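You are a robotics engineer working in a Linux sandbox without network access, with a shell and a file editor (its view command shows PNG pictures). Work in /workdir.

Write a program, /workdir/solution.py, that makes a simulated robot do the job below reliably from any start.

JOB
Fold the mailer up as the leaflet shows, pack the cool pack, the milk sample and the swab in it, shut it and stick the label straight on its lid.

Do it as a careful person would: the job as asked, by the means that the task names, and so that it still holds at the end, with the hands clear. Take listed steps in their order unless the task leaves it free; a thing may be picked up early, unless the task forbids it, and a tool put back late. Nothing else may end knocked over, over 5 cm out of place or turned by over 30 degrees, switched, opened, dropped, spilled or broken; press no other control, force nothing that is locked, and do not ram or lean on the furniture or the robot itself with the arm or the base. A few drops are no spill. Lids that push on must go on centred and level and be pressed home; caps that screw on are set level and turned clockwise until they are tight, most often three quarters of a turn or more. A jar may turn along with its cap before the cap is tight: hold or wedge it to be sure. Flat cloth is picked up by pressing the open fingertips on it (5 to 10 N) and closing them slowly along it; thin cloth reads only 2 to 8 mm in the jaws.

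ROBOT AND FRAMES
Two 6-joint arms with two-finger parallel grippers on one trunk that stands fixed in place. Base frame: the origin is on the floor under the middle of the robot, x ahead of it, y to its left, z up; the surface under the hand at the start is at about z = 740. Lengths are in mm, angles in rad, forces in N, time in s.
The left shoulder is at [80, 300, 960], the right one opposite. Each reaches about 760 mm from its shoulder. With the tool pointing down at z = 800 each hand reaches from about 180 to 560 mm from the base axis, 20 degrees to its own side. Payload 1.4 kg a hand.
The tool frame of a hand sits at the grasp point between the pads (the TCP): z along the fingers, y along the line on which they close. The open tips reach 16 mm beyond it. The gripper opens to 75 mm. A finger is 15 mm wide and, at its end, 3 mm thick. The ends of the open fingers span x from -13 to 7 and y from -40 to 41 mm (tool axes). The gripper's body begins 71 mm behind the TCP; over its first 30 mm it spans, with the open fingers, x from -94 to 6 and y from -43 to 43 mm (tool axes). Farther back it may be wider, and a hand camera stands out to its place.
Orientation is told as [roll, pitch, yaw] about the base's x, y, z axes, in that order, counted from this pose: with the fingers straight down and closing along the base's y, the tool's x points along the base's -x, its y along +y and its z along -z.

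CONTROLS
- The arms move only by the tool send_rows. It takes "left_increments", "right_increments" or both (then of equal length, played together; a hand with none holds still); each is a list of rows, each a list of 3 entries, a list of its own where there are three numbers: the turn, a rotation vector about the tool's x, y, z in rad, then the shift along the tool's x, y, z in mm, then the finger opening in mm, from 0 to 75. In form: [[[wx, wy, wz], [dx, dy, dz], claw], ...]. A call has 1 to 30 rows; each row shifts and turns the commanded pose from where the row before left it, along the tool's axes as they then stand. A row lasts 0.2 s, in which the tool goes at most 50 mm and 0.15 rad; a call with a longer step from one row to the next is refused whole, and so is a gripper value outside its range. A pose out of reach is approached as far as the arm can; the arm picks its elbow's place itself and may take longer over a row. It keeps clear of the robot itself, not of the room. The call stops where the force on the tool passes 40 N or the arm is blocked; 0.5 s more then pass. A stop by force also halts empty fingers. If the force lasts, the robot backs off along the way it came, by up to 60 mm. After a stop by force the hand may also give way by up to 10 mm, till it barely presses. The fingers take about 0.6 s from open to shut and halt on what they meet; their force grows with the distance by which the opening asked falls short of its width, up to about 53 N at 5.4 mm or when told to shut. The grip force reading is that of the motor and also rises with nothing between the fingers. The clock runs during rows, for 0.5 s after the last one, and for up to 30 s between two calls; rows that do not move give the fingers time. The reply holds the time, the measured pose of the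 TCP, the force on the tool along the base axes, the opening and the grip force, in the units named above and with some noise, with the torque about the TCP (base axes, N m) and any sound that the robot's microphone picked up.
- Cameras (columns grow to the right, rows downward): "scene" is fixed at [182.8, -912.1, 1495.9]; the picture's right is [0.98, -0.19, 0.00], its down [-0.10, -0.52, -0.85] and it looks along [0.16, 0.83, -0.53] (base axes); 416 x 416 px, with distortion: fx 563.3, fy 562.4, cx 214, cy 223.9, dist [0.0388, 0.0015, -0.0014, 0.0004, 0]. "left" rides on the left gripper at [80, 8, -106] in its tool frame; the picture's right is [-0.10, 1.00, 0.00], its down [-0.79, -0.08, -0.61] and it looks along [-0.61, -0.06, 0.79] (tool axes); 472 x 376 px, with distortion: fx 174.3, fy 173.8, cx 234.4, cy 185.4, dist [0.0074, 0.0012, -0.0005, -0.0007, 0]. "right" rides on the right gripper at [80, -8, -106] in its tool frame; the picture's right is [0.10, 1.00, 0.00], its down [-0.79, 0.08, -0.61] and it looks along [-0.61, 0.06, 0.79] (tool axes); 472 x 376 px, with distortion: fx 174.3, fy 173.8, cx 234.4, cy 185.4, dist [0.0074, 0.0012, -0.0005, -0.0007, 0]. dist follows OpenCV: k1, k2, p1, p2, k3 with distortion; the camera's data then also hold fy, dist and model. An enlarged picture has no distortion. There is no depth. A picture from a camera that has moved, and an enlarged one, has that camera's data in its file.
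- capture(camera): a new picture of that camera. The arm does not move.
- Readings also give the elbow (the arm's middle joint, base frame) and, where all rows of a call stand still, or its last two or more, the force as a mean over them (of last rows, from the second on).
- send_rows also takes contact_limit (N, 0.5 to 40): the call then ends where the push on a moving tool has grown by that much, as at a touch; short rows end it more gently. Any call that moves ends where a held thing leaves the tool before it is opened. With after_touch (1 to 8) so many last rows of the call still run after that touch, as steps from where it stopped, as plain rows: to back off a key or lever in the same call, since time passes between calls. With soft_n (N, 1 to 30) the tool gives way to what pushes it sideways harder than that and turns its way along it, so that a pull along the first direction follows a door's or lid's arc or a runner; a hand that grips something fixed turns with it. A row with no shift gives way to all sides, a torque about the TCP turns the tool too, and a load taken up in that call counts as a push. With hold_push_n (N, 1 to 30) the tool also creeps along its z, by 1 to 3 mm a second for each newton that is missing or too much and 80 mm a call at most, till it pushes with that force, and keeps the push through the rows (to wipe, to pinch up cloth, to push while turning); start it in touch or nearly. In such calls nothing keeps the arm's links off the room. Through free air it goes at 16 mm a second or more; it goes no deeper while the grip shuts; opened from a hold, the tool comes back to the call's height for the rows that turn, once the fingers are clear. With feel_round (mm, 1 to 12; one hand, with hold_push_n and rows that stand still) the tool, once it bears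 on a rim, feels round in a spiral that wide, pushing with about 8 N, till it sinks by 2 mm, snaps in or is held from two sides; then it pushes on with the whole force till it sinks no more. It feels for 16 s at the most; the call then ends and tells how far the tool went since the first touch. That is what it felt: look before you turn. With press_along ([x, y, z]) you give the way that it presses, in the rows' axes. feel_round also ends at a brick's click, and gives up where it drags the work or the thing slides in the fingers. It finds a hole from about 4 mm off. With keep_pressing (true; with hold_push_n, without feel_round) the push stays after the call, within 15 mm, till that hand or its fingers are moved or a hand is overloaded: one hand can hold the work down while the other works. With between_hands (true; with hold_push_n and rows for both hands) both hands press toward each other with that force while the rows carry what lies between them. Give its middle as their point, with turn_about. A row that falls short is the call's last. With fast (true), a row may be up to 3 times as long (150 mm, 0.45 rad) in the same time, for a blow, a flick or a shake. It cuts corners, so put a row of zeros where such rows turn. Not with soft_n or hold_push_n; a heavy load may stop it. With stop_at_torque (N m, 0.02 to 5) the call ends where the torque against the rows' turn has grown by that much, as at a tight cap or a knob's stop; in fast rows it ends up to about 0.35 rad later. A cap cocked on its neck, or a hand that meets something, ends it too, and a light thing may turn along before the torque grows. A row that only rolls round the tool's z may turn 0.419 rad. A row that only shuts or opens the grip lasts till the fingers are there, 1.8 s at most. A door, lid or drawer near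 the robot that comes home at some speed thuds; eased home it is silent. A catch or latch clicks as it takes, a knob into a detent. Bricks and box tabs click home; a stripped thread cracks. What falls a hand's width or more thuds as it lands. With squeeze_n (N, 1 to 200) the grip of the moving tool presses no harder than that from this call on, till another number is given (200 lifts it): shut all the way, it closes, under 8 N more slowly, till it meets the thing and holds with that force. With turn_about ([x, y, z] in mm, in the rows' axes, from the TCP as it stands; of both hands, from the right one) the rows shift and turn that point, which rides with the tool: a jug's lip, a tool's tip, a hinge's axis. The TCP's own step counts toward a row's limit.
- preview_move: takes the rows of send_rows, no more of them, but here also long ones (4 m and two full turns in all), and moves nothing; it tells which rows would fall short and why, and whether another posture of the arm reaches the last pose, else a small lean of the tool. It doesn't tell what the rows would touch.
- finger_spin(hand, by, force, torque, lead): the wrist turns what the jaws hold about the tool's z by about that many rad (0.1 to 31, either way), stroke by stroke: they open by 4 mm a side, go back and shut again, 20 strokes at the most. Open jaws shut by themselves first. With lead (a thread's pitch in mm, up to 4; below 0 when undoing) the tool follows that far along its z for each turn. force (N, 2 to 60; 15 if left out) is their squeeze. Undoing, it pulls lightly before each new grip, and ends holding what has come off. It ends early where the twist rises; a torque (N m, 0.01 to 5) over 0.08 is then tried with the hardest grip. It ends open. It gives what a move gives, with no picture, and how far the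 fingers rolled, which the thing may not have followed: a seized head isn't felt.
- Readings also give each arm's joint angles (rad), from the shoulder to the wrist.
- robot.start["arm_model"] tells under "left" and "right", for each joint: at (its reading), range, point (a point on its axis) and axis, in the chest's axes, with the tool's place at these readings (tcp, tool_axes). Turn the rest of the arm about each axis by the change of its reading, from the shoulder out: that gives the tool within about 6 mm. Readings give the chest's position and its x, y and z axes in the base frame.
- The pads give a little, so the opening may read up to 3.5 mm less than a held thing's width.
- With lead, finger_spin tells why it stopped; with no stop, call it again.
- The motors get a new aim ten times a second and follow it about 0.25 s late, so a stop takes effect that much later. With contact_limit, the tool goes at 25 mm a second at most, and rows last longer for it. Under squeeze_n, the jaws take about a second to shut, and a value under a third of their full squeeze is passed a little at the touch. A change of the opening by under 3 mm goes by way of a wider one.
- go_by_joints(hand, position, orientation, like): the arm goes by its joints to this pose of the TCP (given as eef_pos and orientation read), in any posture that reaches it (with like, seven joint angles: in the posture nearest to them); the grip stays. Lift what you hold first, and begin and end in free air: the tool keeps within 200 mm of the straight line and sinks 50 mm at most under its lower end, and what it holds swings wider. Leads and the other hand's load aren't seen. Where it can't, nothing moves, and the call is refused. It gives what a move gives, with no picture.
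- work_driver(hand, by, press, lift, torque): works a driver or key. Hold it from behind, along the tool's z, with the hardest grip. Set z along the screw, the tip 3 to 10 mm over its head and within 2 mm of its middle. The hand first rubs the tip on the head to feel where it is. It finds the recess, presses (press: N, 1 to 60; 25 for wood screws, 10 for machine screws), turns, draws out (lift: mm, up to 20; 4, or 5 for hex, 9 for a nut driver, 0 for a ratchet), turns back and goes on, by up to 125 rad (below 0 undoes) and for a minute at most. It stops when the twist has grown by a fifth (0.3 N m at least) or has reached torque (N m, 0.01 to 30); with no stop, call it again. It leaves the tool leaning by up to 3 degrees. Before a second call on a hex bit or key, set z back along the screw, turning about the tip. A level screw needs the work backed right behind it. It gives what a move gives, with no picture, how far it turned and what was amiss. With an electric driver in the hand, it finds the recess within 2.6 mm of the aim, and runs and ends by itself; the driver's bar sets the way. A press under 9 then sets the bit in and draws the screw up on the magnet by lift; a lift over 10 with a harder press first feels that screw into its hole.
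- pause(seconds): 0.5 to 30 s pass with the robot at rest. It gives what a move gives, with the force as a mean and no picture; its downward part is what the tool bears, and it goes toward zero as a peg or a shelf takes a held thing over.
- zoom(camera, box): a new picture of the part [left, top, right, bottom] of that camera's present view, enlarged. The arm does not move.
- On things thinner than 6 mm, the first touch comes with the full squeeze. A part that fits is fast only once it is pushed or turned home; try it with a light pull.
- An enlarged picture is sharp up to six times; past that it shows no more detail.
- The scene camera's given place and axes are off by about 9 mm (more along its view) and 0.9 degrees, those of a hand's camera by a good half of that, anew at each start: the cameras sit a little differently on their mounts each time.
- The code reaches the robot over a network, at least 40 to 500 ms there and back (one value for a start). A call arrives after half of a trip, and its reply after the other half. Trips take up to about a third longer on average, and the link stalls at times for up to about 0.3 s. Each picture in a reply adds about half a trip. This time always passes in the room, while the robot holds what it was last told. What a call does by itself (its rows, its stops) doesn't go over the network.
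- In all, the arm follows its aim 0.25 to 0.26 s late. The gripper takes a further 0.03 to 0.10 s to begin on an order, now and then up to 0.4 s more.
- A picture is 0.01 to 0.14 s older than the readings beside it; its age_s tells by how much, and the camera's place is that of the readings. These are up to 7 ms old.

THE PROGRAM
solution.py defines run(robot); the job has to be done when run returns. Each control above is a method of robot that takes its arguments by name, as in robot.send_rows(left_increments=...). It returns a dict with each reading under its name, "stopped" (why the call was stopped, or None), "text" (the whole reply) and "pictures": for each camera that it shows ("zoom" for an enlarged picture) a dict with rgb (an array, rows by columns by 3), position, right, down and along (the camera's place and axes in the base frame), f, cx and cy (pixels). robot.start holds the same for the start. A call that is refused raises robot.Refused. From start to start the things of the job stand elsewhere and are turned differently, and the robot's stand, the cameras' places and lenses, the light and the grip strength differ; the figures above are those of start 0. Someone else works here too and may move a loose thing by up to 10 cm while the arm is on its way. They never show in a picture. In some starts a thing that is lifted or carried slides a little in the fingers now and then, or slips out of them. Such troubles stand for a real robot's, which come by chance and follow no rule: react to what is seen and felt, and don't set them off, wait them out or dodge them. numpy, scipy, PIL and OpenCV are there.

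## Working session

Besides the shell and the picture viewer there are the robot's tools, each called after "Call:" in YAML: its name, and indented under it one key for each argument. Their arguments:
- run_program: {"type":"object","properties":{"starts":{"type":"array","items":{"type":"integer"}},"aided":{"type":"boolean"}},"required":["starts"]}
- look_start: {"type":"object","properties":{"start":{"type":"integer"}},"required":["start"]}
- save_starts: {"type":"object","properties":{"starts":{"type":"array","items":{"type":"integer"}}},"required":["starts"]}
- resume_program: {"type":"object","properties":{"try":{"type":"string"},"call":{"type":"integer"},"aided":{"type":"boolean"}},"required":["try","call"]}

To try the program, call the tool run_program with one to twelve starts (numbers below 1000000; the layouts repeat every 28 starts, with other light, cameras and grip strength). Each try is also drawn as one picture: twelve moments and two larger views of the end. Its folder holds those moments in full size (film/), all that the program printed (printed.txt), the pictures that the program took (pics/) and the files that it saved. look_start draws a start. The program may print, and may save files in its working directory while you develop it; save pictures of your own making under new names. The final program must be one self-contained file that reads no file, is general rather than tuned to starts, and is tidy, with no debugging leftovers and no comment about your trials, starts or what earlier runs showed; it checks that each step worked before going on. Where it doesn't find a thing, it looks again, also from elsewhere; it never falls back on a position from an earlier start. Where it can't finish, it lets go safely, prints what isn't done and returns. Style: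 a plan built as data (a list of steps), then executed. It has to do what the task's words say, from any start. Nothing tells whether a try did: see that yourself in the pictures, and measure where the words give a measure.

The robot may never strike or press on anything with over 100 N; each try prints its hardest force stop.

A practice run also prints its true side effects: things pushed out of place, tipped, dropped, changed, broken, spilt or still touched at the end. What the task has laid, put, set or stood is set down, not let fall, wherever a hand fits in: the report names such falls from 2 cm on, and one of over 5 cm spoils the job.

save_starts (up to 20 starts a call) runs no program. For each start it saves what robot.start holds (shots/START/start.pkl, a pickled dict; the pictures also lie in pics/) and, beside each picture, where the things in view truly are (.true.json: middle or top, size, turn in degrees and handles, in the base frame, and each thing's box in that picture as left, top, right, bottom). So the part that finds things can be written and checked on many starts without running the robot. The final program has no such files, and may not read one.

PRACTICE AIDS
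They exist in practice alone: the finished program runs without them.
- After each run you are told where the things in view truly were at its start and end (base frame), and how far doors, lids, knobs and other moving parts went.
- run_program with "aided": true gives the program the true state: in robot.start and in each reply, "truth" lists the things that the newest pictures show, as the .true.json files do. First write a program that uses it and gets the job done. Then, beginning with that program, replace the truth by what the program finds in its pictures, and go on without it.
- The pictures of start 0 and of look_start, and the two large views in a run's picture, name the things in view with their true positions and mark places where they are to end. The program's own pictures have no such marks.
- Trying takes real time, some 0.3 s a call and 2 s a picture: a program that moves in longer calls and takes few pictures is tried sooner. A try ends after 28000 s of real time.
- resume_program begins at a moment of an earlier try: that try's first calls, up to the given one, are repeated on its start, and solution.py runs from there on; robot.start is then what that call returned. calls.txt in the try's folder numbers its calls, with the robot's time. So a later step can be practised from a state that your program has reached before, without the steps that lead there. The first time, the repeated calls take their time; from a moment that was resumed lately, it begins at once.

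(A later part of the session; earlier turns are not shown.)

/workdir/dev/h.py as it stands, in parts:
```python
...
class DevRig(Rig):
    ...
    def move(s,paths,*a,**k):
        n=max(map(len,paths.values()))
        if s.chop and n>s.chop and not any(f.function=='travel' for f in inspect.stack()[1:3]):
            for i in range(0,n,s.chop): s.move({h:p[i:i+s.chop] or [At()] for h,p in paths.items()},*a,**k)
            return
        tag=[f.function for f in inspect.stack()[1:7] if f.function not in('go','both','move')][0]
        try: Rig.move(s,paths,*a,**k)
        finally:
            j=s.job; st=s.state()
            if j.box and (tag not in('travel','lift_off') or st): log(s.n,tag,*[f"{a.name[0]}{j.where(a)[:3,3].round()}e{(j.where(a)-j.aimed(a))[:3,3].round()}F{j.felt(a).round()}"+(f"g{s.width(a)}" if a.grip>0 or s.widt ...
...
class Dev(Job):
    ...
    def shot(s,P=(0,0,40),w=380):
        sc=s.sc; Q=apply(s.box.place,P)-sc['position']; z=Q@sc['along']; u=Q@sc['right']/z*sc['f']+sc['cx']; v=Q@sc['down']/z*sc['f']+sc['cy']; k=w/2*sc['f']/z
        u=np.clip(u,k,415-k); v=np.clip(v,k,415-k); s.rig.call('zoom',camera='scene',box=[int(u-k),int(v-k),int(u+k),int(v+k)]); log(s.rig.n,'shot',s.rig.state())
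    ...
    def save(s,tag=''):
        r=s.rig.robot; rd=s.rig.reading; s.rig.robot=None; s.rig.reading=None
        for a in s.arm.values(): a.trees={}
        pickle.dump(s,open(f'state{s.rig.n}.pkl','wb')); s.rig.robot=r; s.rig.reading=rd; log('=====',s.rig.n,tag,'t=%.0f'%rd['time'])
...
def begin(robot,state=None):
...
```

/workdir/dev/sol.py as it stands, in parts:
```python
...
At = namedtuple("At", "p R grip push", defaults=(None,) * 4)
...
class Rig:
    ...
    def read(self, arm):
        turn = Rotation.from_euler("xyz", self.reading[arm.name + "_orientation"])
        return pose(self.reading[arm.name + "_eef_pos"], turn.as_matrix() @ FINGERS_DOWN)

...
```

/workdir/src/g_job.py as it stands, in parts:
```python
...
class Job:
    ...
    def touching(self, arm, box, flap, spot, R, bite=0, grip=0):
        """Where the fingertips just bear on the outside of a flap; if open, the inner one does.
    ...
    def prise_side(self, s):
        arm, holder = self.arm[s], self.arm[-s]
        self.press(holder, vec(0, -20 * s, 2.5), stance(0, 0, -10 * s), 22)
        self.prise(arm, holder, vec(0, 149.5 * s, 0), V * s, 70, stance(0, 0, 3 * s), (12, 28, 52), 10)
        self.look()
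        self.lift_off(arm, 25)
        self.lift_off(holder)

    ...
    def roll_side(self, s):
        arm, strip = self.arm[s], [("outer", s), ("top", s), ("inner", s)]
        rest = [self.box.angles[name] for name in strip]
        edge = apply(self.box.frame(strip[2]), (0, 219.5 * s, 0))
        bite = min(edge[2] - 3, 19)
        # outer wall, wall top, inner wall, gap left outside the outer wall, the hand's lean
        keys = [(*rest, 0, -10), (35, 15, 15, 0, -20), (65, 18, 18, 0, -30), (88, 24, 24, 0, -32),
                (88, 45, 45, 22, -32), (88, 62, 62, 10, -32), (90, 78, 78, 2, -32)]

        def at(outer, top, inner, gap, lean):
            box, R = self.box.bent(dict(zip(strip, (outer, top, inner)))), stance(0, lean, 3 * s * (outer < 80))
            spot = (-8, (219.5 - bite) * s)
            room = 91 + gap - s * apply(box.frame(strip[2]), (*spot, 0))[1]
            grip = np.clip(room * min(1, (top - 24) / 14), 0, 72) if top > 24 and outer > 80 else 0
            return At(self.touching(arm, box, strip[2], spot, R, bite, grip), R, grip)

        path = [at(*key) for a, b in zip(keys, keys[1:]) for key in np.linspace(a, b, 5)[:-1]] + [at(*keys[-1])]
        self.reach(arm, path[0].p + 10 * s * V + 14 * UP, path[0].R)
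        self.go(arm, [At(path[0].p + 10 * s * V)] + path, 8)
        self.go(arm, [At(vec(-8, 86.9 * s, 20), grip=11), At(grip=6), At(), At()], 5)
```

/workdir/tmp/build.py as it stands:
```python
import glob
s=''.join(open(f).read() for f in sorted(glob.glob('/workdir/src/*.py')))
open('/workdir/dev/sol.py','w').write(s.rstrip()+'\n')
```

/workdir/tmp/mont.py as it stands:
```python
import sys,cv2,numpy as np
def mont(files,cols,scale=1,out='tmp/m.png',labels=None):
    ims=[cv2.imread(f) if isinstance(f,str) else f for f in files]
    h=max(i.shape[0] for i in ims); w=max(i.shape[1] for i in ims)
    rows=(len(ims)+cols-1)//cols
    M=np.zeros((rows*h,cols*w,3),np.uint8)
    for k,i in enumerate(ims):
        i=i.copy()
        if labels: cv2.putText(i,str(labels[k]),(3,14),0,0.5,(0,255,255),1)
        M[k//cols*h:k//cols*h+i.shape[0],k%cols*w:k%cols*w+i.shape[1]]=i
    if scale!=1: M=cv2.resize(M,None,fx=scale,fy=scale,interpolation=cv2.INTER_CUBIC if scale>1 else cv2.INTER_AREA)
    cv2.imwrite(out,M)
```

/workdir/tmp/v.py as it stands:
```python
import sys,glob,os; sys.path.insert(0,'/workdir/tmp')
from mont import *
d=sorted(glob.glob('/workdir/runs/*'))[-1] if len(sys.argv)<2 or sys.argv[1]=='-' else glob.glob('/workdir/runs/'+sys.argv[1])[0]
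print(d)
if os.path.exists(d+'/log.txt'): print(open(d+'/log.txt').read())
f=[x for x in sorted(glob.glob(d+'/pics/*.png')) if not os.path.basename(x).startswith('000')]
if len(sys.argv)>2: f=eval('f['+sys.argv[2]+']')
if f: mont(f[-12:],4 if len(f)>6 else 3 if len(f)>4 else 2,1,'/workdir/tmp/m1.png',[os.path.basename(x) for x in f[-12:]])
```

```bash
cd /workdir; python tmp/v.py -
```

```text
/workdir/runs/029_start22
139 press r[-3 -21 -1]e[-3 -1 -1]F[1 -0 -20] | 
142 prise l[2 223 -0]e[2 1 -0]F[-0 -2 -5] | 
143 play l[2 216 -0]e[2 -1 -0]F[-0 -9 -5] r[-2 -17 1]e[-2 3 0]F[1 7 -20] | 
144 play l[2 215 12]e[2 -1 0]F[-0 -9 -1] r[-2 -17 1]e[-2 3 0]F[1 7 -20] | li=5 lt=5
145 play l[2 218 8]e[2 -2 2]F[-0 -4 -4] r[-2 -19 -0]e[-2 1 -1]F[1 3 -19] | li=3 lt=4
146 play l[1 230 6]e[1 1 -0]F[0 0 -0] r[-3 -20 -1]e[-3 -0 -1]F[1 -1 -20] | li=1 lt=1
147 prise l[3 222 -0]e[3 -0 -0]F[-0 -2 -5] | 
148 play l[3 217 0]e[3 -1 0]F[-0 -9 -5] r[-2 -17 1]e[-2 3 0]F[1 7 -20] | 
149 play l[3 210 27]e[3 -2 -1]F[0 -8 0] r[-2 -17 0]e[-2 3 -0]F[1 6 -20] | li=14 lt=14
150 play l[3 217 16]e[3 -2 2]F[-1 -5 -4] r[-2 -19 -0]e[-2 1 -1]F[1 3 -20] | li=6 lt=6 lo=3
151 play l[1 230 14]e[1 1 0]F[0 -0 -1] r[-3 -20 -1]e[-3 -0 -1]F[1 -1 -20] | li=1 lt=1 lo=0
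152 prise l[3 222 -0]e[3 0 -0]F[-0 -2 -5] | 
153 play l[3 216 -0]e[3 -1 -0]F[-0 -9 -5] r[-2 -17 0]e[-2 3 -0]F[1 7 -19] | 
154 play l[3 199 52]e[3 2 -0]F[-0 -5 -3] r[-2 -18 -0]e[-2 2 -1]F[1 3 -20] | li=15 lt=25 lo=7
155 play l[3 213 27]e[3 -2 1]F[-1 -4 -4] r[-2 -18 -0]e[-2 2 -1]F[1 3 -20] | li=7 lt=17 lo=2
156 play l[1 230 27]e[1 1 1]F[0 -0 -1] r[-2 -20 -0]e[-2 0 -1]F[1 -1 -20] | li=1 lt=9 lo=0
===== 160 t=294
165 press l[-0 25 -2]e[-0 5 -2]F[-0 -0 -21] | 
168 prise r[2 -220 -0]e[2 2 -0]F[-0 2 -4] | 
169 play r[2 -217 -0]e[2 1 -0]F[-0 10 -4] l[-1 21 -0]e[-1 1 -1]F[0 -8 -21] | 
170 play r[2 -216 11]e[2 1 -1]F[-0 10 1] l[-1 21 -0]e[-1 1 -1]F[0 -8 -21] | ri=5 rt=5
171 play r[2 -218 7]e[2 1 1]F[-0 5 -2] l[-0 22 -1]e[-0 2 -1]F[-0 -4 -22] | ri=3 rt=3
172 play r[-2 -227 6]e[-2 2 0]F[0 -0 0] l[-0 24 -1]e[-0 4 -2]F[-0 -0 -22] | ri=1 rt=1
173 prise r[1 -224 -0]e[1 -2 -0]F[-0 3 -4] | 
174 play r[2 -217 -0]e[2 1 -0]F[-0 10 -4] l[-1 21 -0]e[-1 1 -1]F[-0 -8 -23] | 
175 play r[1 -211 27]e[1 2 -1]F[0 8 0] l[-0 21 -1]e[-0 1 -1]F[-0 -7 -22] | ri=14 rt=14
176 play r[1 -217 17]e[1 2 3]F[-0 5 -5] l[-1 22 -1]e[-1 2 -1]F[-0 -4 -22] | ri=6 rt=7 ro=3
177 play r[-1 -229 14]e[-1 0 0]F[0 0 -0] l[-1 24 -1]e[-1 4 -2]F[0 -0 -21] | ri=1 rt=1 ro=0
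178 prise r[1 -220 -0]e[1 2 -0]F[-0 2 -4] | 
179 play r[1 -217 -0]e[1 0 -0]F[-0 10 -4] l[-1 20 0]e[-1 0 -0]F[-0 -8 -23] | 
180 play r[1 -196 52]e[1 0 -0]F[0 5 -1] l[-0 22 -1]e[-0 2 -1]F[0 -4 -21] | ri=17 rt=31 ro=3
181 play r[1 -212 29]e[1 3 3]F[-0 4 -5] l[-0 22 -1]e[-0 2 -1]F[0 -4 -21] | ri=9 rt=19 ro=-0
182 play r[-0 -229 27]e[-0 -0 1]F[-0 0 -3] l[-1 24 -1]e[-1 4 -2]F[-0 -0 -21] | ri=4 rt=12
===== 186 t=338
191 swing_back r[94 -88 39]e[-1 -0 1]F[1 0 -1]g35.6 | 
192 swing_back r[94 -88 39]e[-1 -0 1]F[1 0 -1]g2.2 | 
193 swing_back r[73 -87 50]e[-2 1 1]F[2 0 -2]g2.1 | back=26
194 swing_back r[56 -88 51]e[-3 -0 -1]F[3 0 -4]g2.1 | back=45
197 swing_back l[59 90 55]e[1 3 2]F[-1 -1 -3]g36.1 | 
198 swing_back l[59 88 55]e[0 1 2]F[-0 -0 -3]g2.1 | 
199 release r[30 -87 90]e[1 1 1]F[-0 0 1]g24.2 | 
200 swing_back l[35 89 50]e[-2 1 2]F[2 -0 -6]g2.1 | M[-0 -0]y1 back=71
201 swing_back l[22 89 38]e[-1 2 1]F[2 -0 -5]g2.1 | back=90
202 raise_back l[21 89 37]e[-1 1 -0]F[2 -0 -8]g2.1 | 
===== 202 t=366
203 shot 
206 roll_side r[-9 -207 46]e[-1 -1 0]F[1 0 -1] | 
207 roll_side r[-9 -147 98]e[-1 -0 -0]F[1 0 -1] | 
208 roll_side r[-10 -87 110]e[-2 -0 1]F[2 0 -4] | 
209 roll_side r[-8 -71 90]e[-0 -0 1]F[1 0 -2]g39.7 | 
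210 roll_side r[-8 -76 60]e[0 -1 0]F[0 0 -0]g62.6 | 
211 roll_side r[-1 -73 40]e[7 2 6]F[1 1 -7]g43.0 | M[-1 1]y-1 lbe=90 rfe=78
212 roll_side r[-2 -76 30]e[6 2 6]F[2 0 -8]g29.2 | M[-5 4]y-4 lbe=93 rfe=77
213 roll_side r[-9 -88 21]e[-1 -1 1]F[1 0 -3]g5.1 | M[-5 4]y-4 rfe=60 rbe=87
===== 213 t=387
214 shot M[-5 4]y-4 
```

```bash
cd /workdir; python - <<'E'
s=open('src/g_job.py').read()
s=s.replace("(12, 28, 52), 10)","(12, 30, 60), 10)")
s=s.replace('''        keys = [(*rest, 0, -10), (35, 15, 15, 0, -20), (65, 18, 18, 0, -30), (88, 24, 24, 0, -32),
                (88, 45, 45, 22, -32), (88, 62, 62, 10, -32), (90, 78, 78, 2, -32)]''','''        keys = [(*rest, 0, -5), (6, 30, 22, 0, -10), (25, 36, 30, 0, -18), (50, 38, 34, 0, -26),
                (75, 38, 36, 0, -32), (88, 38, 38, 0, -32), (88, 50, 50, 20, -32),
                (88, 65, 65, 8, -32), (90, 78, 78, 2, -32)]''')
s=s.replace("min(1, (top - 24) / 14), 0, 72) if top > 24 and outer > 80 else 0","min(1, (top - 38) / 6), 0, 72) if top > 38 and outer > 80 else 0")
s=s.replace("bite = min(edge[2] - 3, 19)","bite = min(edge[2] - 2, 19)")
s=s.replace("return At(self.touching(arm, box, strip[2], spot, R, bite, grip), R, grip)","push = -s * V * np.interp(outer, [0, 5, 25, 80], [1.5, 2.5, 1.3, 1]) * (top < 45)\n            return At(self.touching(arm, box, strip[2], spot, R, bite, grip) + 0.4 * push, R, grip, push)")
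open('src/g_job.py','w').write(s)
s=open('dev/h.py').read()
s=s.replace("not in('go','both','move')","not in('go','both','move','play')")
open('dev/h.py','w').write(s)
E
python tmp/build.py
cat > solution.py <<'E'
import sys; sys.path.insert(0,'/workdir/dev')
from h import *
@guarded
def run(robot):
    j=begin(robot,('029',202)); j.rig.chop=4
    try:
        j.roll_side(-1); j.save()
    finally: j.shot((0,-40,60),300)
E
```

```text
(no output)
```

Call:
resume_program:
  try: "029_start22"
  call: 202
  aided: true

```text
start 22: the program ran to its end; ended at 391 s after 14 calls; force stops 0; side effects: ms box left back ear is still touched; ms box right side is still touched; ms box right inner is still touched; picture: runs/030_start22/film.png
truly, at the start (base frame, mm): mailer middle [349.0, -43.0, 741.0], turned -87.0 degrees; cool pack middle [464.0, 271.0, 750.0], turned -148.0 degrees; mailer inside top [353.0, -42.0, 743.0], turned -87.0 degrees; milk sample middle [408.0, 379.0, 757.0], turned -151.0 degrees; swab middle [607.0, 174.0, 748.0], turned -168.0 degrees; label middle [401.0, -408.0, 815.0], turned -126.0 degrees; mailer left inner wall middle [339.0, 146.0, 741.0], turned to 0.0 degrees (shut 90.0, open 0.0); mailer front wall middle [260.0, -47.0, 741.0], turned to -0.0 degrees (shut 90.0, open 0.0); mailer left wall top middle [341.0, 113.0, 741.0], turned to 0.0 degrees (shut 90.0, open 0.0); mailer right front ear middle [267.0, -161.0, 741.0], turned to -0.0 degrees (shut 90.0, open 0.0); mailer left outer wall middle [343.0, 79.0, 741.0], turned to -0.0 degrees (shut 90.0, open 0.0); mailer left front ear middle [255.0, 66.0, 741.0], turned to -0.0 degrees (shut 90.0, open 0.0); mailer left back ear middle [431.0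, 76.0, 741.0], turned to 0.0 degrees (shut 90.0, open 0.0); mailer right outer wall middle [355.0, -164.0, 741.0], turned to -0.0 degrees (shut 90.0, open 0.0); mailer right wall top middle [357.0, -198.0, 741.0], turned to 0.0 degrees (shut 90.0, open 0.0); mailer back wall middle [439.0, -38.0, 741.0], turned to -0.0 degrees (shut 90.0, open 0.0)
truly, at the end (base frame, mm): mailer middle [367.0, 6.0, 741.0], turned -90.0 degrees; cool pack middle [464.0, 271.0, 750.0], turned -148.0 degrees; mailer inside top [371.0, 6.0, 743.0], turned -90.0 degrees; swab middle [607.0, 174.0, 748.0], turned -168.0 degrees; label middle [401.0, -408.0, 815.0], turned -126.0 degrees; mailer right inner wall middle [367.0, -77.0, 777.0], turned to 124.4 degrees (shut 90.0, open 0.0); mailer right outer wall middle [367.0, -84.0, 772.0], turned to 90.5 degrees (shut 90.0, open 0.0); mailer right wall top middle [367.0, -81.0, 805.0], turned to 52.3 degrees (shut 90.0, open 0.0); mailer left back ear middle [399.0, 94.0, 771.0], turned to 89.9 degrees (shut 90.0, open 0.0); mailer right front ear middle [327.0, -81.0, 775.0], turned to 90.0 degrees (shut 90.0, open 0.0); mailer right back ear middle [399.0, -81.0, 771.0], turned to 90.1 degrees (shut 90.0, open 0.0); mailer left front ear middle [326.0, 100.0, 775.0], turned to 76.4 degrees (shut 90.0, open 0.0); mailer left outer wall middle [366.0, 128.0, 742.0], turned to 0.1 degrees (shut 90.0, open 0.0); mailer left wall top middle [366.0, 162.0, 742.0], turned to 8.5 degrees (shut 90.0, open 0.0); mailer left lid wing middle [425.0, 108.0, 861.0], turned to 0.1 degrees (shut 90.0, open 0.0); mailer right lid wing middle [425.0, -96.0, 861.0], turned to 0.1 degrees (shut 90.0, open 0.0)
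truly, parts that move: mailer left inner wall turns from 90 (shut) to 0 (open) degrees: 0 at the start, 0 to 14.9 on the way, 0.7 at the end; mailer front wall turns from 90 (shut) to 0 (open) degrees: -0 at the start, -0 to 73.9 on the way, 73.9 at the end; mailer left wall top turns from 90 (shut) to 0 (open) degrees: 0 at the start, 0 to 24.9 on the way, 8.5 at the end; mailer right front ear turns from 90 (shut) to 0 (open) degrees: -0 at the start, -0 to 93 on the way, 90 at the end; mailer left outer wall turns from 90 (shut) to 0 (open) degrees: -0 at the start, -0 to 6.6 on the way, 0.1 at the end; mailer left front ear turns from 90 (shut) to 0 (open) degrees: -0 at the start, -0 to 76.6 on the way, 76.4 at the end; mailer left back ear turns from 90 (shut) to 0 (open) degrees: 0 at the start, 0 to 90.5 on the way, 89.9 at the end; mailer right outer wall turns from 90 (shut) to 0 (open) degrees: -0 at the start, -0 to 90.5 on the way, 90.5 at the end
```

```bash
cd /workdir; python tmp/v.py -
```

```text
/workdir/runs/030_start22
206 roll_side r[-10 -209 26]e[-2 2 0]F[0 2 0] | ri=9 rt=20 ro=5
207 roll_side r[-11 -175 64]e[-3 1 0]F[1 2 -0] | M[-1 2]y-1 lbe=90 ri=17 rt=40 ro=15
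208 roll_side r[-11 -133 88]e[-3 -1 0]F[1 2 -2] | M[-1 2]y-1 ri=15 rt=50 ro=35
209 roll_side r[-8 -90 97]e[0 -0 1]F[1 1 -2] | M[-1 2]y-1 rt=55 rfe=79 ro=61
210 roll_side r[-7 -53 92]e[1 4 2]F[1 0 -4] | M[-1 2]y-1 ri=14 rt=53 rfe=88 ro=84
211 roll_side r[-7 -65 77]e[1 9 2]F[1 -1 -1]g56.2 | M[-1 2]y-1 ri=18 rt=67 rfe=91 ro=86
212 roll_side r[-6 -69 56]e[2 7 3]F[1 -1 -3]g58.5 | M[-1 2]y-1 ri=52 rt=57 rfe=88
213 roll_side r[-4 -73 39]e[4 2 6]F[4 1 -11]g37.6 | M[-0 2]y-1 ri=90 rt=45 ro=90 rfe=93
214 roll_side r[-3 -77 34]e[5 1 9]F[7 2 -18]g30.1 | M[-1 2]y-1 ri=107 rt=38 rfe=92
215 roll_side r[-2 -86 30]e[6 1 10]F[8 2 -22]g10.4 | M[-0 2]y-0 ri=124 rt=51 rfe=90
===== 215 t=391
216 shot M[-0 2]y-0 
```

View /workdir/tmp/m1.png

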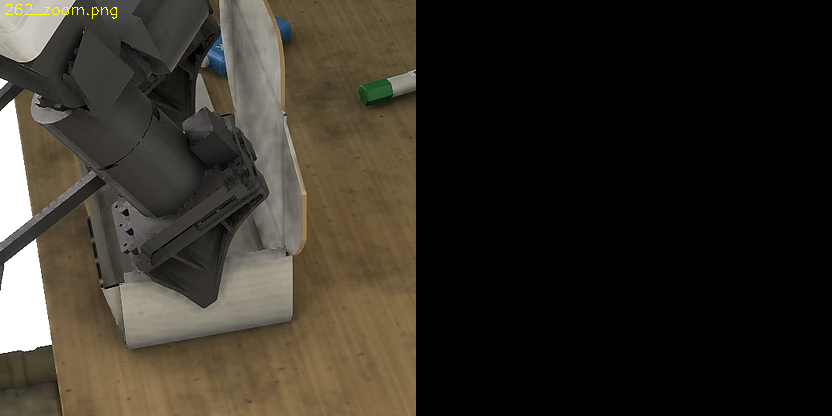

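```bash
cd /workdir; ls; wc -l src/*.py dev/*.py; cat solution.py; cat src/a_geometry.py src/b_arm.py
```

```text
dev
pics
runs
shots
solution.py
src
start0
tmp
  134 src/a_geometry.py
  142 src/b_arm.py
   74 src/c_mailer.py
  157 src/d_rig.py
  216 src/g_job.py
   59 dev/base0.py
   34 dev/cal0.py
   38 dev/dry.py
   83 dev/h.py
  721 dev/sol.py
   68 dev/vis0.py
   92 dev/x0.py
   79 dev/x1.py
 1897 total
import sys; sys.path.insert(0,'/workdir/dev')
from h import *
@guarded
def run(robot):
    j=begin(robot,('029',202)); j.rig.chop=4
    try:
        j.roll_side(-1); j.save()
    finally: j.shot((0,-40,60),300)
"""Fold a mailer, pack it, shut it and label it.

Lengths are in mm, forces in N, angles in degrees unless they are joint angles or
rotation vectors.  The mailer's frame has its origin on the table under the middle of
the floor panel, u toward the lid, v to the left and z up.
"""
from collections import namedtuple

import cv2
import numpy as np
from scipy.ndimage import gaussian_filter, map_coordinates
from scipy.optimize import least_squares
from scipy.spatial import cKDTree
from scipy.spatial.transform import Rotation


class Trouble(Exception):
    """Something did not go as the step needs it."""


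# ---------------------------------------------------------------- geometry

def vec(*values):
    return np.array(values, float)


U, V, UP, NONE = vec(1, 0, 0), vec(0, 1, 0), vec(0, 0, 1), vec(0, 0, 0)
TABLE = 740.0


def sin(degrees):
    return np.sin(np.radians(degrees))


def cos(degrees):
    return np.cos(np.radians(degrees))


def wrap(degrees, period=360):
    return (degrees + period / 2) % period - period / 2


def norm(v):
    return float(np.linalg.norm(v))


def unit(v):
    return np.asarray(v, float) / max(norm(v), 1e-9)


def rot(rotvec):
    return cv2.Rodrigues(np.asarray(rotvec, float))[0]


def rotvec_of(R):
    return Rotation.from_matrix(R).as_rotvec()


def about(axis, degrees):
    return rot(axis * np.radians(degrees))


def pose(p=NONE, R=np.eye(3)):
    M = np.eye(4)
    M[:3, :3], M[:3, 3] = R, p
    return M


def inverse(M):
    return pose(-M[:3, 3] @ M[:3, :3], M[:3, :3].T)


def apply(M, points):
    return np.asarray(points, float) @ M[:3, :3].T + M[:3, 3]


def twist(x):
    return pose(x[3:6], rot(x[:3]))


def blend(A, B, t):
    turn = rotvec_of(A[:3, :3].T @ B[:3, :3])
    return pose(A[:3, 3] * (1 - t) + B[:3, 3] * t, A[:3, :3] @ rot(turn * t))


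def on_table(x, y, yaw):
    return pose((x, y, TABLE), about(UP, yaw))


def heading(M):
    return np.degrees(np.arctan2(M[1, 0], M[0, 0]))


FINGERS_DOWN = np.diag([-1.0, 1, -1])


def stance(yaw=0, lean_u=0, lean_v=0):
    """Fingers down, turned by yaw, with the hand's body leaning toward +u and +v."""
    up = unit([np.tan(np.radians(lean_u)), np.tan(np.radians(lean_v)), 1])
    lean = rot(unit(np.cross(UP, up)) * np.arccos(up[2]))
    return lean @ about(UP, yaw) @ FINGERS_DOWN


def spaced(a, b, step):
    """Points from a to b, both included, at most step apart."""
    return np.linspace(a, b, int(np.ceil(norm(np.subtract(b, a)) / step)) + 1)


def within(polygon, points):
    """Which of the points lie in the polygon."""
    a, b = polygon, np.roll(polygon, -1, 0)
    x, y = points[:, :1], points[:, 1:2]
    slope = (b[:, 0] - a[:, 0]) / (b[:, 1] - a[:, 1] + 1e-9)
    crossed = ((a[:, 1] > y) != (b[:, 1] > y)) & (x < a[:, 0] + (y - a[:, 1]) * slope)
    return crossed.sum(1) % 2 == 1


def sleeve(sections, step):
    """Points on a solid given by rectangles (z, x0, x1, y0, y1)."""
    points = []
    for lower, upper in zip(sections, sections[1:]):
        for z, x0, x1, y0, y1 in spaced(lower, upper, step):
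            corners = np.array([(x0, y0, z), (x1, y0, z), (x1, y1, z), (x0, y1, z)])
            points += [spaced(a, b, step) for a, b in zip(corners, np.roll(corners, 1, 0))]
    for z, x0, x1, y0, y1 in (sections[0], sections[-1]):
        points += [spaced((x0, y, z), (x1, y, z), step) for y in spaced(y0, y1, step)]
    return np.vstack(points)


def block(length, width, height, step=10):
    """Points on a box that stands on the origin."""
    return sleeve([(z, -length / 2, length / 2, -width / 2, width / 2) for z in (0, height)], step)


# ---------------------------------------------------------------- the arms

FOREARM, FOREARM_BEND = np.hypot(245, 60), np.arctan2(60, 245)
JOINT_LOW = vec(-2.583, -1.536, 0.035, -1.536, 0.035, -2.059)
JOINT_HIGH = vec(3.019, 2.059, 3.054, 1.536, 3.107, 2.059)
JOINT_STIFFNESS = vec(300, 300, 300, 13, 13, 11)
JOINT_PLAY = vec(3, 4, 5, 6, 5, 6)
LINK_RADII = np.r_[[34] * 9, 52, [38] * 3, [36] * 3, [39] * 3]
TCP_TO_TIP = pose((0, 0, 16))
CAMERA_PLACE = vec(91, -8, -135)


def finger_points(side, step):
    """One shut finger, seen from the fingertips."""
    sections = [(0, -5, 2.5), (-16, -19, 5), (-24, -25, 6.5), (-46, -43, 16), (-68, -94, 25),
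                (-76, -94, 25)]
    return sleeve([(z, x, min(6, 5 - z / 16), 0, y * side) for z, x, y in sections], step)


class Arm:
    """Kinematics of one arm, what it was last told, and where that truly puts its fingertips."""

    FINGERS = {(side, fine): finger_points(side, 2 if fine else 7)
               for side in (1, -1) for fine in (True, False)}

    def __init__(self, name):
        self.name, self.side = name, 1 if name == "left" else -1
        self.faults = FAULTS_USUAL.copy()
        self.sent = self.aim = None
        self.push, self.grip = NONE, 75.0
        x, y, z = CAMERA_PLACE * (1, self.side, 1)
        self.body = np.vstack([
            sleeve([(-76, -94, 6, -43, 43), (-98, -94, 6, -43, 43)], 9),
            sleeve([(-98, -72, -16, -28, 28), (-205, -72, -16, -28, 28)], 9),
            block(36, 32, 36, 9) + (x, y, z - 18), spaced((-16, y, z), (x, y, z), 6)])
        self.trees = {}

    def chain(self, q):
        """Tool pose, joint points and joint axes at these joint angles."""
        s = self.side
        R1 = rot(UP * -s * q[0])
        R2, R3, R4 = (R1 @ rot(V * a) for a in np.cumsum(q[1:4]))
        R6 = R4 @ rot(U * -s * (q[4] - np.pi / 2)) @ rot(UP * -s * q[5])
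        points = np.cumsum([(60, 300 * s, 960), 20 * R1[:, 0], 264 * R2[:, 2],
                            R3 @ (-60, 0, 245), 74 * R4[:, 2], NONE], 0)
        axes = np.array([-s * UP, R1[:, 1], R1[:, 1], R1[:, 1], -s * R4[:, 0], -s * R6[:, 2]])
        return pose(points[5] + R6 @ (44, 0, 166.3), R6), points, axes

    def joints(self, M, margin=-1.0):
        """Joint angles for a tool pose; Trouble if they come nearer to a limit than margin."""
        s, x, z = self.side, M[:3, 0], M[:3, 2]
        wrist = M[:3, 3] - 166.3 * z - 44 * x - (60, 300 * s, 960)
        out = unit(wrist * (1, 1, 0))
        pitch = np.arctan2(z @ out, z[2]) % (2 * np.pi)
        r, h = wrist @ out - 20 - 74 * np.sin(pitch), wrist[2] - 74 * np.cos(pitch)
        elbow = np.arccos(np.clip((r * r + h * h - 264 ** 2 - FOREARM ** 2) / (528 * FOREARM), -1, 1))
        shoulder = np.arctan2(r, h) - np.arctan2(FOREARM * np.sin(elbow), 264 + FOREARM * np.cos(elbow))
        x0 = np.cos(pitch) * out - np.sin(pitch) * UP
        q = vec(-s * np.arctan2(out[1], out[0]), shoulder, elbow + FOREARM_BEND,
                pitch - shoulder - elbow - FOREARM_BEND,
                np.pi / 2 + s * np.arcsin(np.clip(z[1] * out[0] - z[0] * out[1], -1, 1)),
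                -s * np.arctan2(x @ np.cross(z, x0), x @ x0))
        if min((q - JOINT_LOW).min(), (JOINT_HIGH - q).min(), elbow - 0.1) < margin:
            raise Trouble(f"the {self.name} hand can't reach {M[:3, 3].round()}")
        return q

    def weight(self, q):
        """Torque of the arm's own weight on each joint."""
        M, points, axes = self.chain(q)
        places = np.vstack([(points[1:4] + points[2:5]) / 2, points[4] + np.outer((20, 90), M[:3, 2])])
        moments = (places - points[:, None]) * vec(1.2, 0.9, 0.45, 0.4, 0.6)[:, None] * 9.81e-3
        moments = (moments * (np.arange(1, 6) >= np.arange(6)[:, None])[..., None]).sum(1)
        return moments[:, 0] * axes[:, 1] - moments[:, 1] * axes[:, 0]

    def true_tool(self, q, faults=None, weight=None):
        """Where the tool truly is when the joints read q."""
        faults = self.faults if faults is None else faults
        weight = self.weight(q) if weight is None else weight
        stand = pose((300, 0, 800)) @ twist(faults[18:24]) @ pose((-300, 0, -800))
        return stand @ self.chain(q + faults[:6] + faults[12:18] * weight)[0]

    def true_tip(self, read):
        return self.true_tool(self.joints(read)) @ TCP_TO_TIP

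    def levers(self, q):
        """Joint torque for each newton at the fingertips."""
        M, points, axes = self.chain(q)
        return np.cross(axes, (apply(M, (0, 0, 16)) - points) / 1000)

    def command(self, tip, push):
        """The pose to ask for, so that the soft arm holds its tips at tip while pushing."""
        read = tip @ inverse(TCP_TO_TIP)
        for _ in range(3):
            read = tip @ inverse(self.true_tip(read)) @ read
        q = self.joints(read, 0.0)
        return self.chain(q + self.levers(q) @ push / JOINT_STIFFNESS)[0]

    def felt(self, read):
        """The push at the fingertips, told by how far the joints have given way."""
        q = self.joints(read)
        give = self.levers(q) / (JOINT_STIFFNESS * JOINT_PLAY)[:, None]
        return np.linalg.lstsq(give, (self.joints(self.sent) - q) / JOINT_PLAY, rcond=None)[0]

    def fingers(self, grip, fine=False):
        return np.vstack([self.FINGERS[side, fine] + V * side * grip / 2 for side in (1, -1)])

    def hand(self, grip):
        return np.vstack([self.fingers(grip), self.body])

    def links(self, tip):
        """Points along the middle of the forearm, the wrist and the wrist's motor."""
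        _, points, axes = self.chain(self.joints(tip @ inverse(TCP_TO_TIP)))
        return np.vstack([np.linspace(points[2], points[3], 9), np.linspace(points[3], points[4], 4),
                          points[4] + np.outer((22, 44, 66), axes[4] * self.side),
                          points[4] + np.outer((25, 50, 75), tip[:3, 2])])

    def link_gap(self, tip, others):
        """Distance between this arm's links and the other arm's."""
        between = np.linalg.norm(self.links(tip)[:, None] - others, axis=2)
        return (between - LINK_RADII - LINK_RADII[:, None]).min()

    def gap(self, tip, grip, points):
        """Distance from the hand and forearm to the nearest of the points."""
        grip = 5 * round(grip / 5)
        if grip not in self.trees:
            self.trees[grip] = cKDTree(self.hand(grip))
        to_hand = self.trees[grip].query(apply(inverse(tip), points), distance_upper_bound=60)[0]
        to_links = cKDTree(self.links(tip)).query(points, distance_upper_bound=100)[0] - 38
        return min(to_hand.min(), to_links.min(), 60)

    def outline(self, tip, grip):
        """Points on the hand and forearm, as an obstacle for the other arm."""
        round_links = self.links(tip)[:, None] + 36 * np.vstack([np.eye(3), -np.eye(3)])
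        return np.vstack([apply(tip, self.hand(grip)[::3]), round_links.reshape(-1, 3)])


# What an arm's readings are off by: joint offsets, camera mount, sag under weight, stand.
FAULTS_USUAL = np.r_[np.zeros(12), 0, 0.001, 0, 0.011, 0, 0, np.zeros(6)]
FAULTS_SPREAD = np.r_[[0.05] * 6, [0.007] * 3, 4, 4, 8,
                      0.001, 0.002, 0.003, 0.008, 0.005, 0.001, [0.005] * 3, [8] * 3]
```

```bash
cd /workdir; cat src/c_mailer.py src/d_rig.py
```

```text
# ---------------------------------------------------------------- the mailer

CARD = 2.8
CREASE_STIFFNESS = 0.026   # N mm for each mm of crease and each degree from its rest

Panel = namedtuple("Panel", "parent hinge out crease outline")


def mirrored(half):
    return half + [(u, -v) for u, v in reversed(half) if v]


def blank_panels():
    """Each panel as it lies in the flat blank; it folds up about hinge, across out."""
    notch = [(-109, 0), (-110.5, 5.5), (-114.5, 9.5), (-120, 11)]
    tuck_corner = [(273, 76), (281, 74.5), (288, 70), (292.5, 63), (294, 55)]
    panels = {
        "floor": (None, NONE, U, 0, mirrored([(-59, 90.6), (59, 90.6)])),
        "front": ("floor", -59 * U, -U, 177, mirrored(notch + [(-120, 88.5), (-59, 88.5)])),
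        "back": ("floor", 59 * U, U, 177, mirrored([(59, 88.5), (120, 88.5)])),
        "lid": ("back", 120 * U, U, 162, mirrored([(120, 81), (235, 81)])),
        "tuck": ("lid", 235 * U, U, 152, mirrored([(235, 76)] + tuck_corner))}
    ear = [(62, 87.6), (118, 87.6), (116, 119), (101.5, 143.5), (66, 143.5), (62, 139.5)]
    wing = [(124.5, 79.5), (126.5, 90), (131, 99), (141, 110), (156, 122), (175, 132.5),
            (213.5, 132.5), (231, 79.5)]
    for s in (1, -1):
        for name, parent, u, v, crease, outline in [
                ("front ear", "front", -90, 87.6, 56, [(-u, v) for u, v in ear]),
                ("back ear", "back", 90, 87.6, 56, ear),
                ("wing", "lid", 185, 79.5, 106, wing),
                ("outer", "floor", 0, 90.6, 122, [(-61, 90.6), (61, 90.6), (61, 151.3), (-61, 151.3)]),
                ("top", ("outer", s), 0, 151.3, 122, [(-59, 151.3), (59, 151.3), (57, 158.8), (-57, 158.8)]),
                ("inner", ("top", s), 0, 158.8, 114, [(-57, 158.8), (57, 158.8), (54, 219.5), (-54, 219.5)])]:
            panels[name, s] = (parent, vec(u, v * s, 0), V * s, crease, [(u, v * s) for u, v in outline])
    return {name: Panel(parent, hinge + UP * CARD / 2, out, crease, np.array(outline, float))
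            for name, (parent, hinge, out, crease, outline) in panels.items()}


PANELS = blank_panels()


def panel_points(outline, step=8):
    grid = np.stack(np.meshgrid(*(spaced(lo, hi, step) for lo, hi in zip(outline.min(0), outline.max(0)))), -1)
    grid = grid.reshape(-1, 2)
    rim = [spaced(a, b, step) for a, b in zip(outline, np.roll(outline, 1, 0))]
    flat = np.vstack([grid[within(outline, grid)]] + rim)
    return np.c_[flat, np.full(len(flat), CARD / 2)]


class Mailer:
    """Where the mailer lies, and how far each of its panels is folded."""

    POINTS = {name: panel_points(panel.outline) for name, panel in PANELS.items()}

    def __init__(self, place, angles=None):
        self.place = place
        self.angles = dict.fromkeys(PANELS, 0.0) | (angles or {})

    def bent(self, angles):
        return Mailer(self.place, self.angles | angles)

    def frame(self, name):
        """Takes a point of the flat blank on this panel to the mailer's frame."""
        panel = PANELS[name]
        if panel.parent is None:
            return np.eye(4)
        R = about(np.cross(panel.out, UP), self.angles[name])
        return self.frame(panel.parent) @ pose(panel.hinge - R @ panel.hinge, R)

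    def points(self, without=()):
        return np.vstack([apply(self.place @ self.frame(name), points)
                          for name, points in self.POINTS.items() if name not in without])


# ---------------------------------------------------------------- moving

# A waypoint of the fingertips; what is left out stays as it was.
At = namedtuple("At", "p R grip push", defaults=(None,) * 4)

HAND_GAP, LINK_GAP, THING_GAP = 18, 22, 14


def row_between(A, B, grip):
    change = inverse(A) @ B
    return [rotvec_of(change[:3, :3]).tolist(), change[:3, 3].tolist(), float(grip)]


class Rig:
    """Moves the fingertips along waypoints, and finds free routes between them."""

    def __init__(self, robot):
        self.robot, self.reading = robot, robot.start
        self.left, self.right = Arm("left"), Arm("right")
        self.arm = {1: self.left, -1: self.right}
        for arm in self.arm.values():
            self.take_stock(arm)

    def call(self, name, **arguments):
        try:
            reply = getattr(self.robot, name)(**arguments)
        except self.robot.Refused as refusal:
            raise Trouble(f"{name} was refused: {refusal}")
        if "left_eef_pos" in reply:
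            self.reading = reply
        return reply

    def read(self, arm):
        turn = Rotation.from_euler("xyz", self.reading[arm.name + "_orientation"])
        return pose(self.reading[arm.name + "_eef_pos"], turn.as_matrix() @ FINGERS_DOWN)

    def tip(self, arm):
        return arm.true_tip(self.read(arm))

    def felt(self, arm):
        return arm.felt(self.read(arm))

    def width(self, arm):
        return self.reading[arm.name + "_gripper_width"]

    def take_stock(self, arm):
        arm.sent, arm.aim, arm.push = self.read(arm), self.tip(arm), NONE

    def wait(self, seconds):
        self.call("pause", seconds=seconds)

    def move(self, paths, frame=np.eye(4), step=30, **options):
        """Plays each arm's waypoints (given in frame) together, step mm in a row at most."""
        states = {arm: [(arm.aim, arm.grip, arm.push)] for arm in paths}
        for i in range(max(map(len, paths.values()))):
            legs, count = {}, 1
            for arm, path in paths.items():
                at, (tip, grip, push) = path[min(i, len(path) - 1)], states[arm][-1]
                goal = (pose(tip[:3, 3] if at.p is None else apply(frame, at.p),
                             tip[:3, :3] if at.R is None else frame[:3, :3] @ at.R),
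                        grip if at.grip is None else at.grip,
                        push if at.push is None else frame[:3, :3] @ at.push)
                legs[arm] = (tip, grip, push) + goal
                count = max(count, norm(goal[0][:3, 3] - tip[:3, 3]) / step, norm(goal[2] - push) / 3,
                            norm(rotvec_of(tip[:3, :3].T @ goal[0][:3, :3])) / 0.11)
            for t in np.linspace(0, 1, int(np.ceil(count - 1e-6)) + 1)[1:]:
                for arm, (A, g0, f0, B, g1, f1) in legs.items():
                    states[arm].append((blend(A, B, t), g0 + (g1 - g0) * t, f0 + (f1 - f0) * t))
        self.play({arm: [(arm.command(tip, push), tip, grip, push) for tip, grip, push in row[1:]]
                   for arm, row in states.items()}, options)

    def play(self, states, options):
        for first in range(0, len(next(iter(states.values()))), 30):
            rows = {}
            for arm, row in states.items():
                rows[arm.name + "_increments"] = increments = []
                for sent, arm.aim, arm.grip, arm.push in row[first:first + 30]:
                    increments.append(row_between(arm.sent, sent, arm.grip))
                    arm.sent = sent
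            reply = self.call("send_rows", **rows, **options)
            if reply["stopped"] or "out of reach" in reply["text"]:
                for arm in self.arm.values():
                    self.take_stock(arm)
                raise Trouble(f"a move ended early ({reply['stopped'] or 'out of reach'})")

    def room(self, arm, tip, grip, things, other, links):
        """By how much a pose clears the other arm, the things and the table."""
        try:
            arm.joints(tip @ inverse(TCP_TO_TIP), 0.03)
        except Trouble:
            return np.full(4, -100.0)
        return vec(arm.gap(tip, grip, other) - HAND_GAP,
                   arm.link_gap(tip, links) - LINK_GAP,
                   arm.gap(tip, grip, things) - THING_GAP,
                   apply(tip, arm.hand(grip)[::7])[:, 2].min() - TABLE - THING_GAP)

    def beside(self, arm):
        partner = self.arm[-arm.side]
        return partner.outline(partner.aim, partner.grip), partner.links(partner.aim)

    def crowded(self, arm, tip, grip):
        """Whether the other arm is near this pose."""
        other, links = self.beside(arm)
        return min(arm.gap(tip, grip, other), arm.link_gap(tip, links)) < 55

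    def allowed(self, arm, route):
        """Whether the robot itself would follow the route."""
        sent = [arm.sent] + [arm.command(M, NONE) for M in route]
        rows = [row_between(A, B, arm.grip) for A, B in zip(sent, sent[1:])]
        return "fall short" not in self.call("preview_move", **{arm.name + "_increments": rows})["text"]

    def route(self, arm, goal, grip, things):
        """The shortest of many tried routes that is no tighter than its own ends."""
        start, around = arm.aim, (max(grip, arm.grip), things, *self.beside(arm))
        arm.command(goal, NONE)
        ends = [np.minimum(self.room(arm, M, *around), 0) for M in (start, goal)]

        def tightness(route, worst_allowed):
            worst = 0
            for A, B in zip([start] + route, route):
                turn = norm(rotvec_of(A[:3, :3].T @ B[:3, :3]))
                for t in np.linspace(0, 1, 2 + int(norm(B[:3, 3] - A[:3, 3]) / 14 + turn / 0.12))[1:]:
                    M = blend(A, B, t)
                    near = [room for room, end in zip(ends, (start, goal)) if norm(M[:3, 3] - end[:3, 3]) < 70]
                    worst = max(worst, (np.min(near + [np.zeros(4)], 0) - 2 - self.room(arm, M, *around)).max())
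                    if worst > worst_allowed:
                        return worst
            return worst

        def length(route):
            return sum(norm(B[:3, 3] - A[:3, 3]) + 150 * norm(rotvec_of(A[:3, :3].T @ B[:3, :3]))
                       for A, B in zip([start] + route, route))

        chance, routes = np.random.default_rng(0), [[goal]]
        for _ in range(250):
            leave, arrive = (pose(UP * chance.choice([0, 40, 80, 130])) @ M @ pose(-UP * chance.choice([0, 40, 80]))
                             for M in (start, goal))
            middle = blend(leave, arrive, chance.random())
            middle[:3, 3] = blend(leave, arrive, chance.random())[:3, 3]
            middle[:3, 3] += chance.normal((-20, 50 * arm.side, 30), 50) * chance.choice([0, 1, 2])
            routes.append([leave, middle, arrive, goal])
        best, least = None, 6
        for route in sorted(routes, key=length):
            tight = tightness(route, least)
            if tight < least and self.allowed(arm, route):
                best, least = route, tight
            if least <= 0:
                break
        if best is None:
            raise Trouble(f"no free route for the {arm.name} hand")
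        return best

    def travel(self, arm, goal, grip, things):
        route = self.route(arm, goal, grip, things)
        self.move({arm: [At(M[:3, 3], M[:3, :3], grip, NONE) for M in route]})
```

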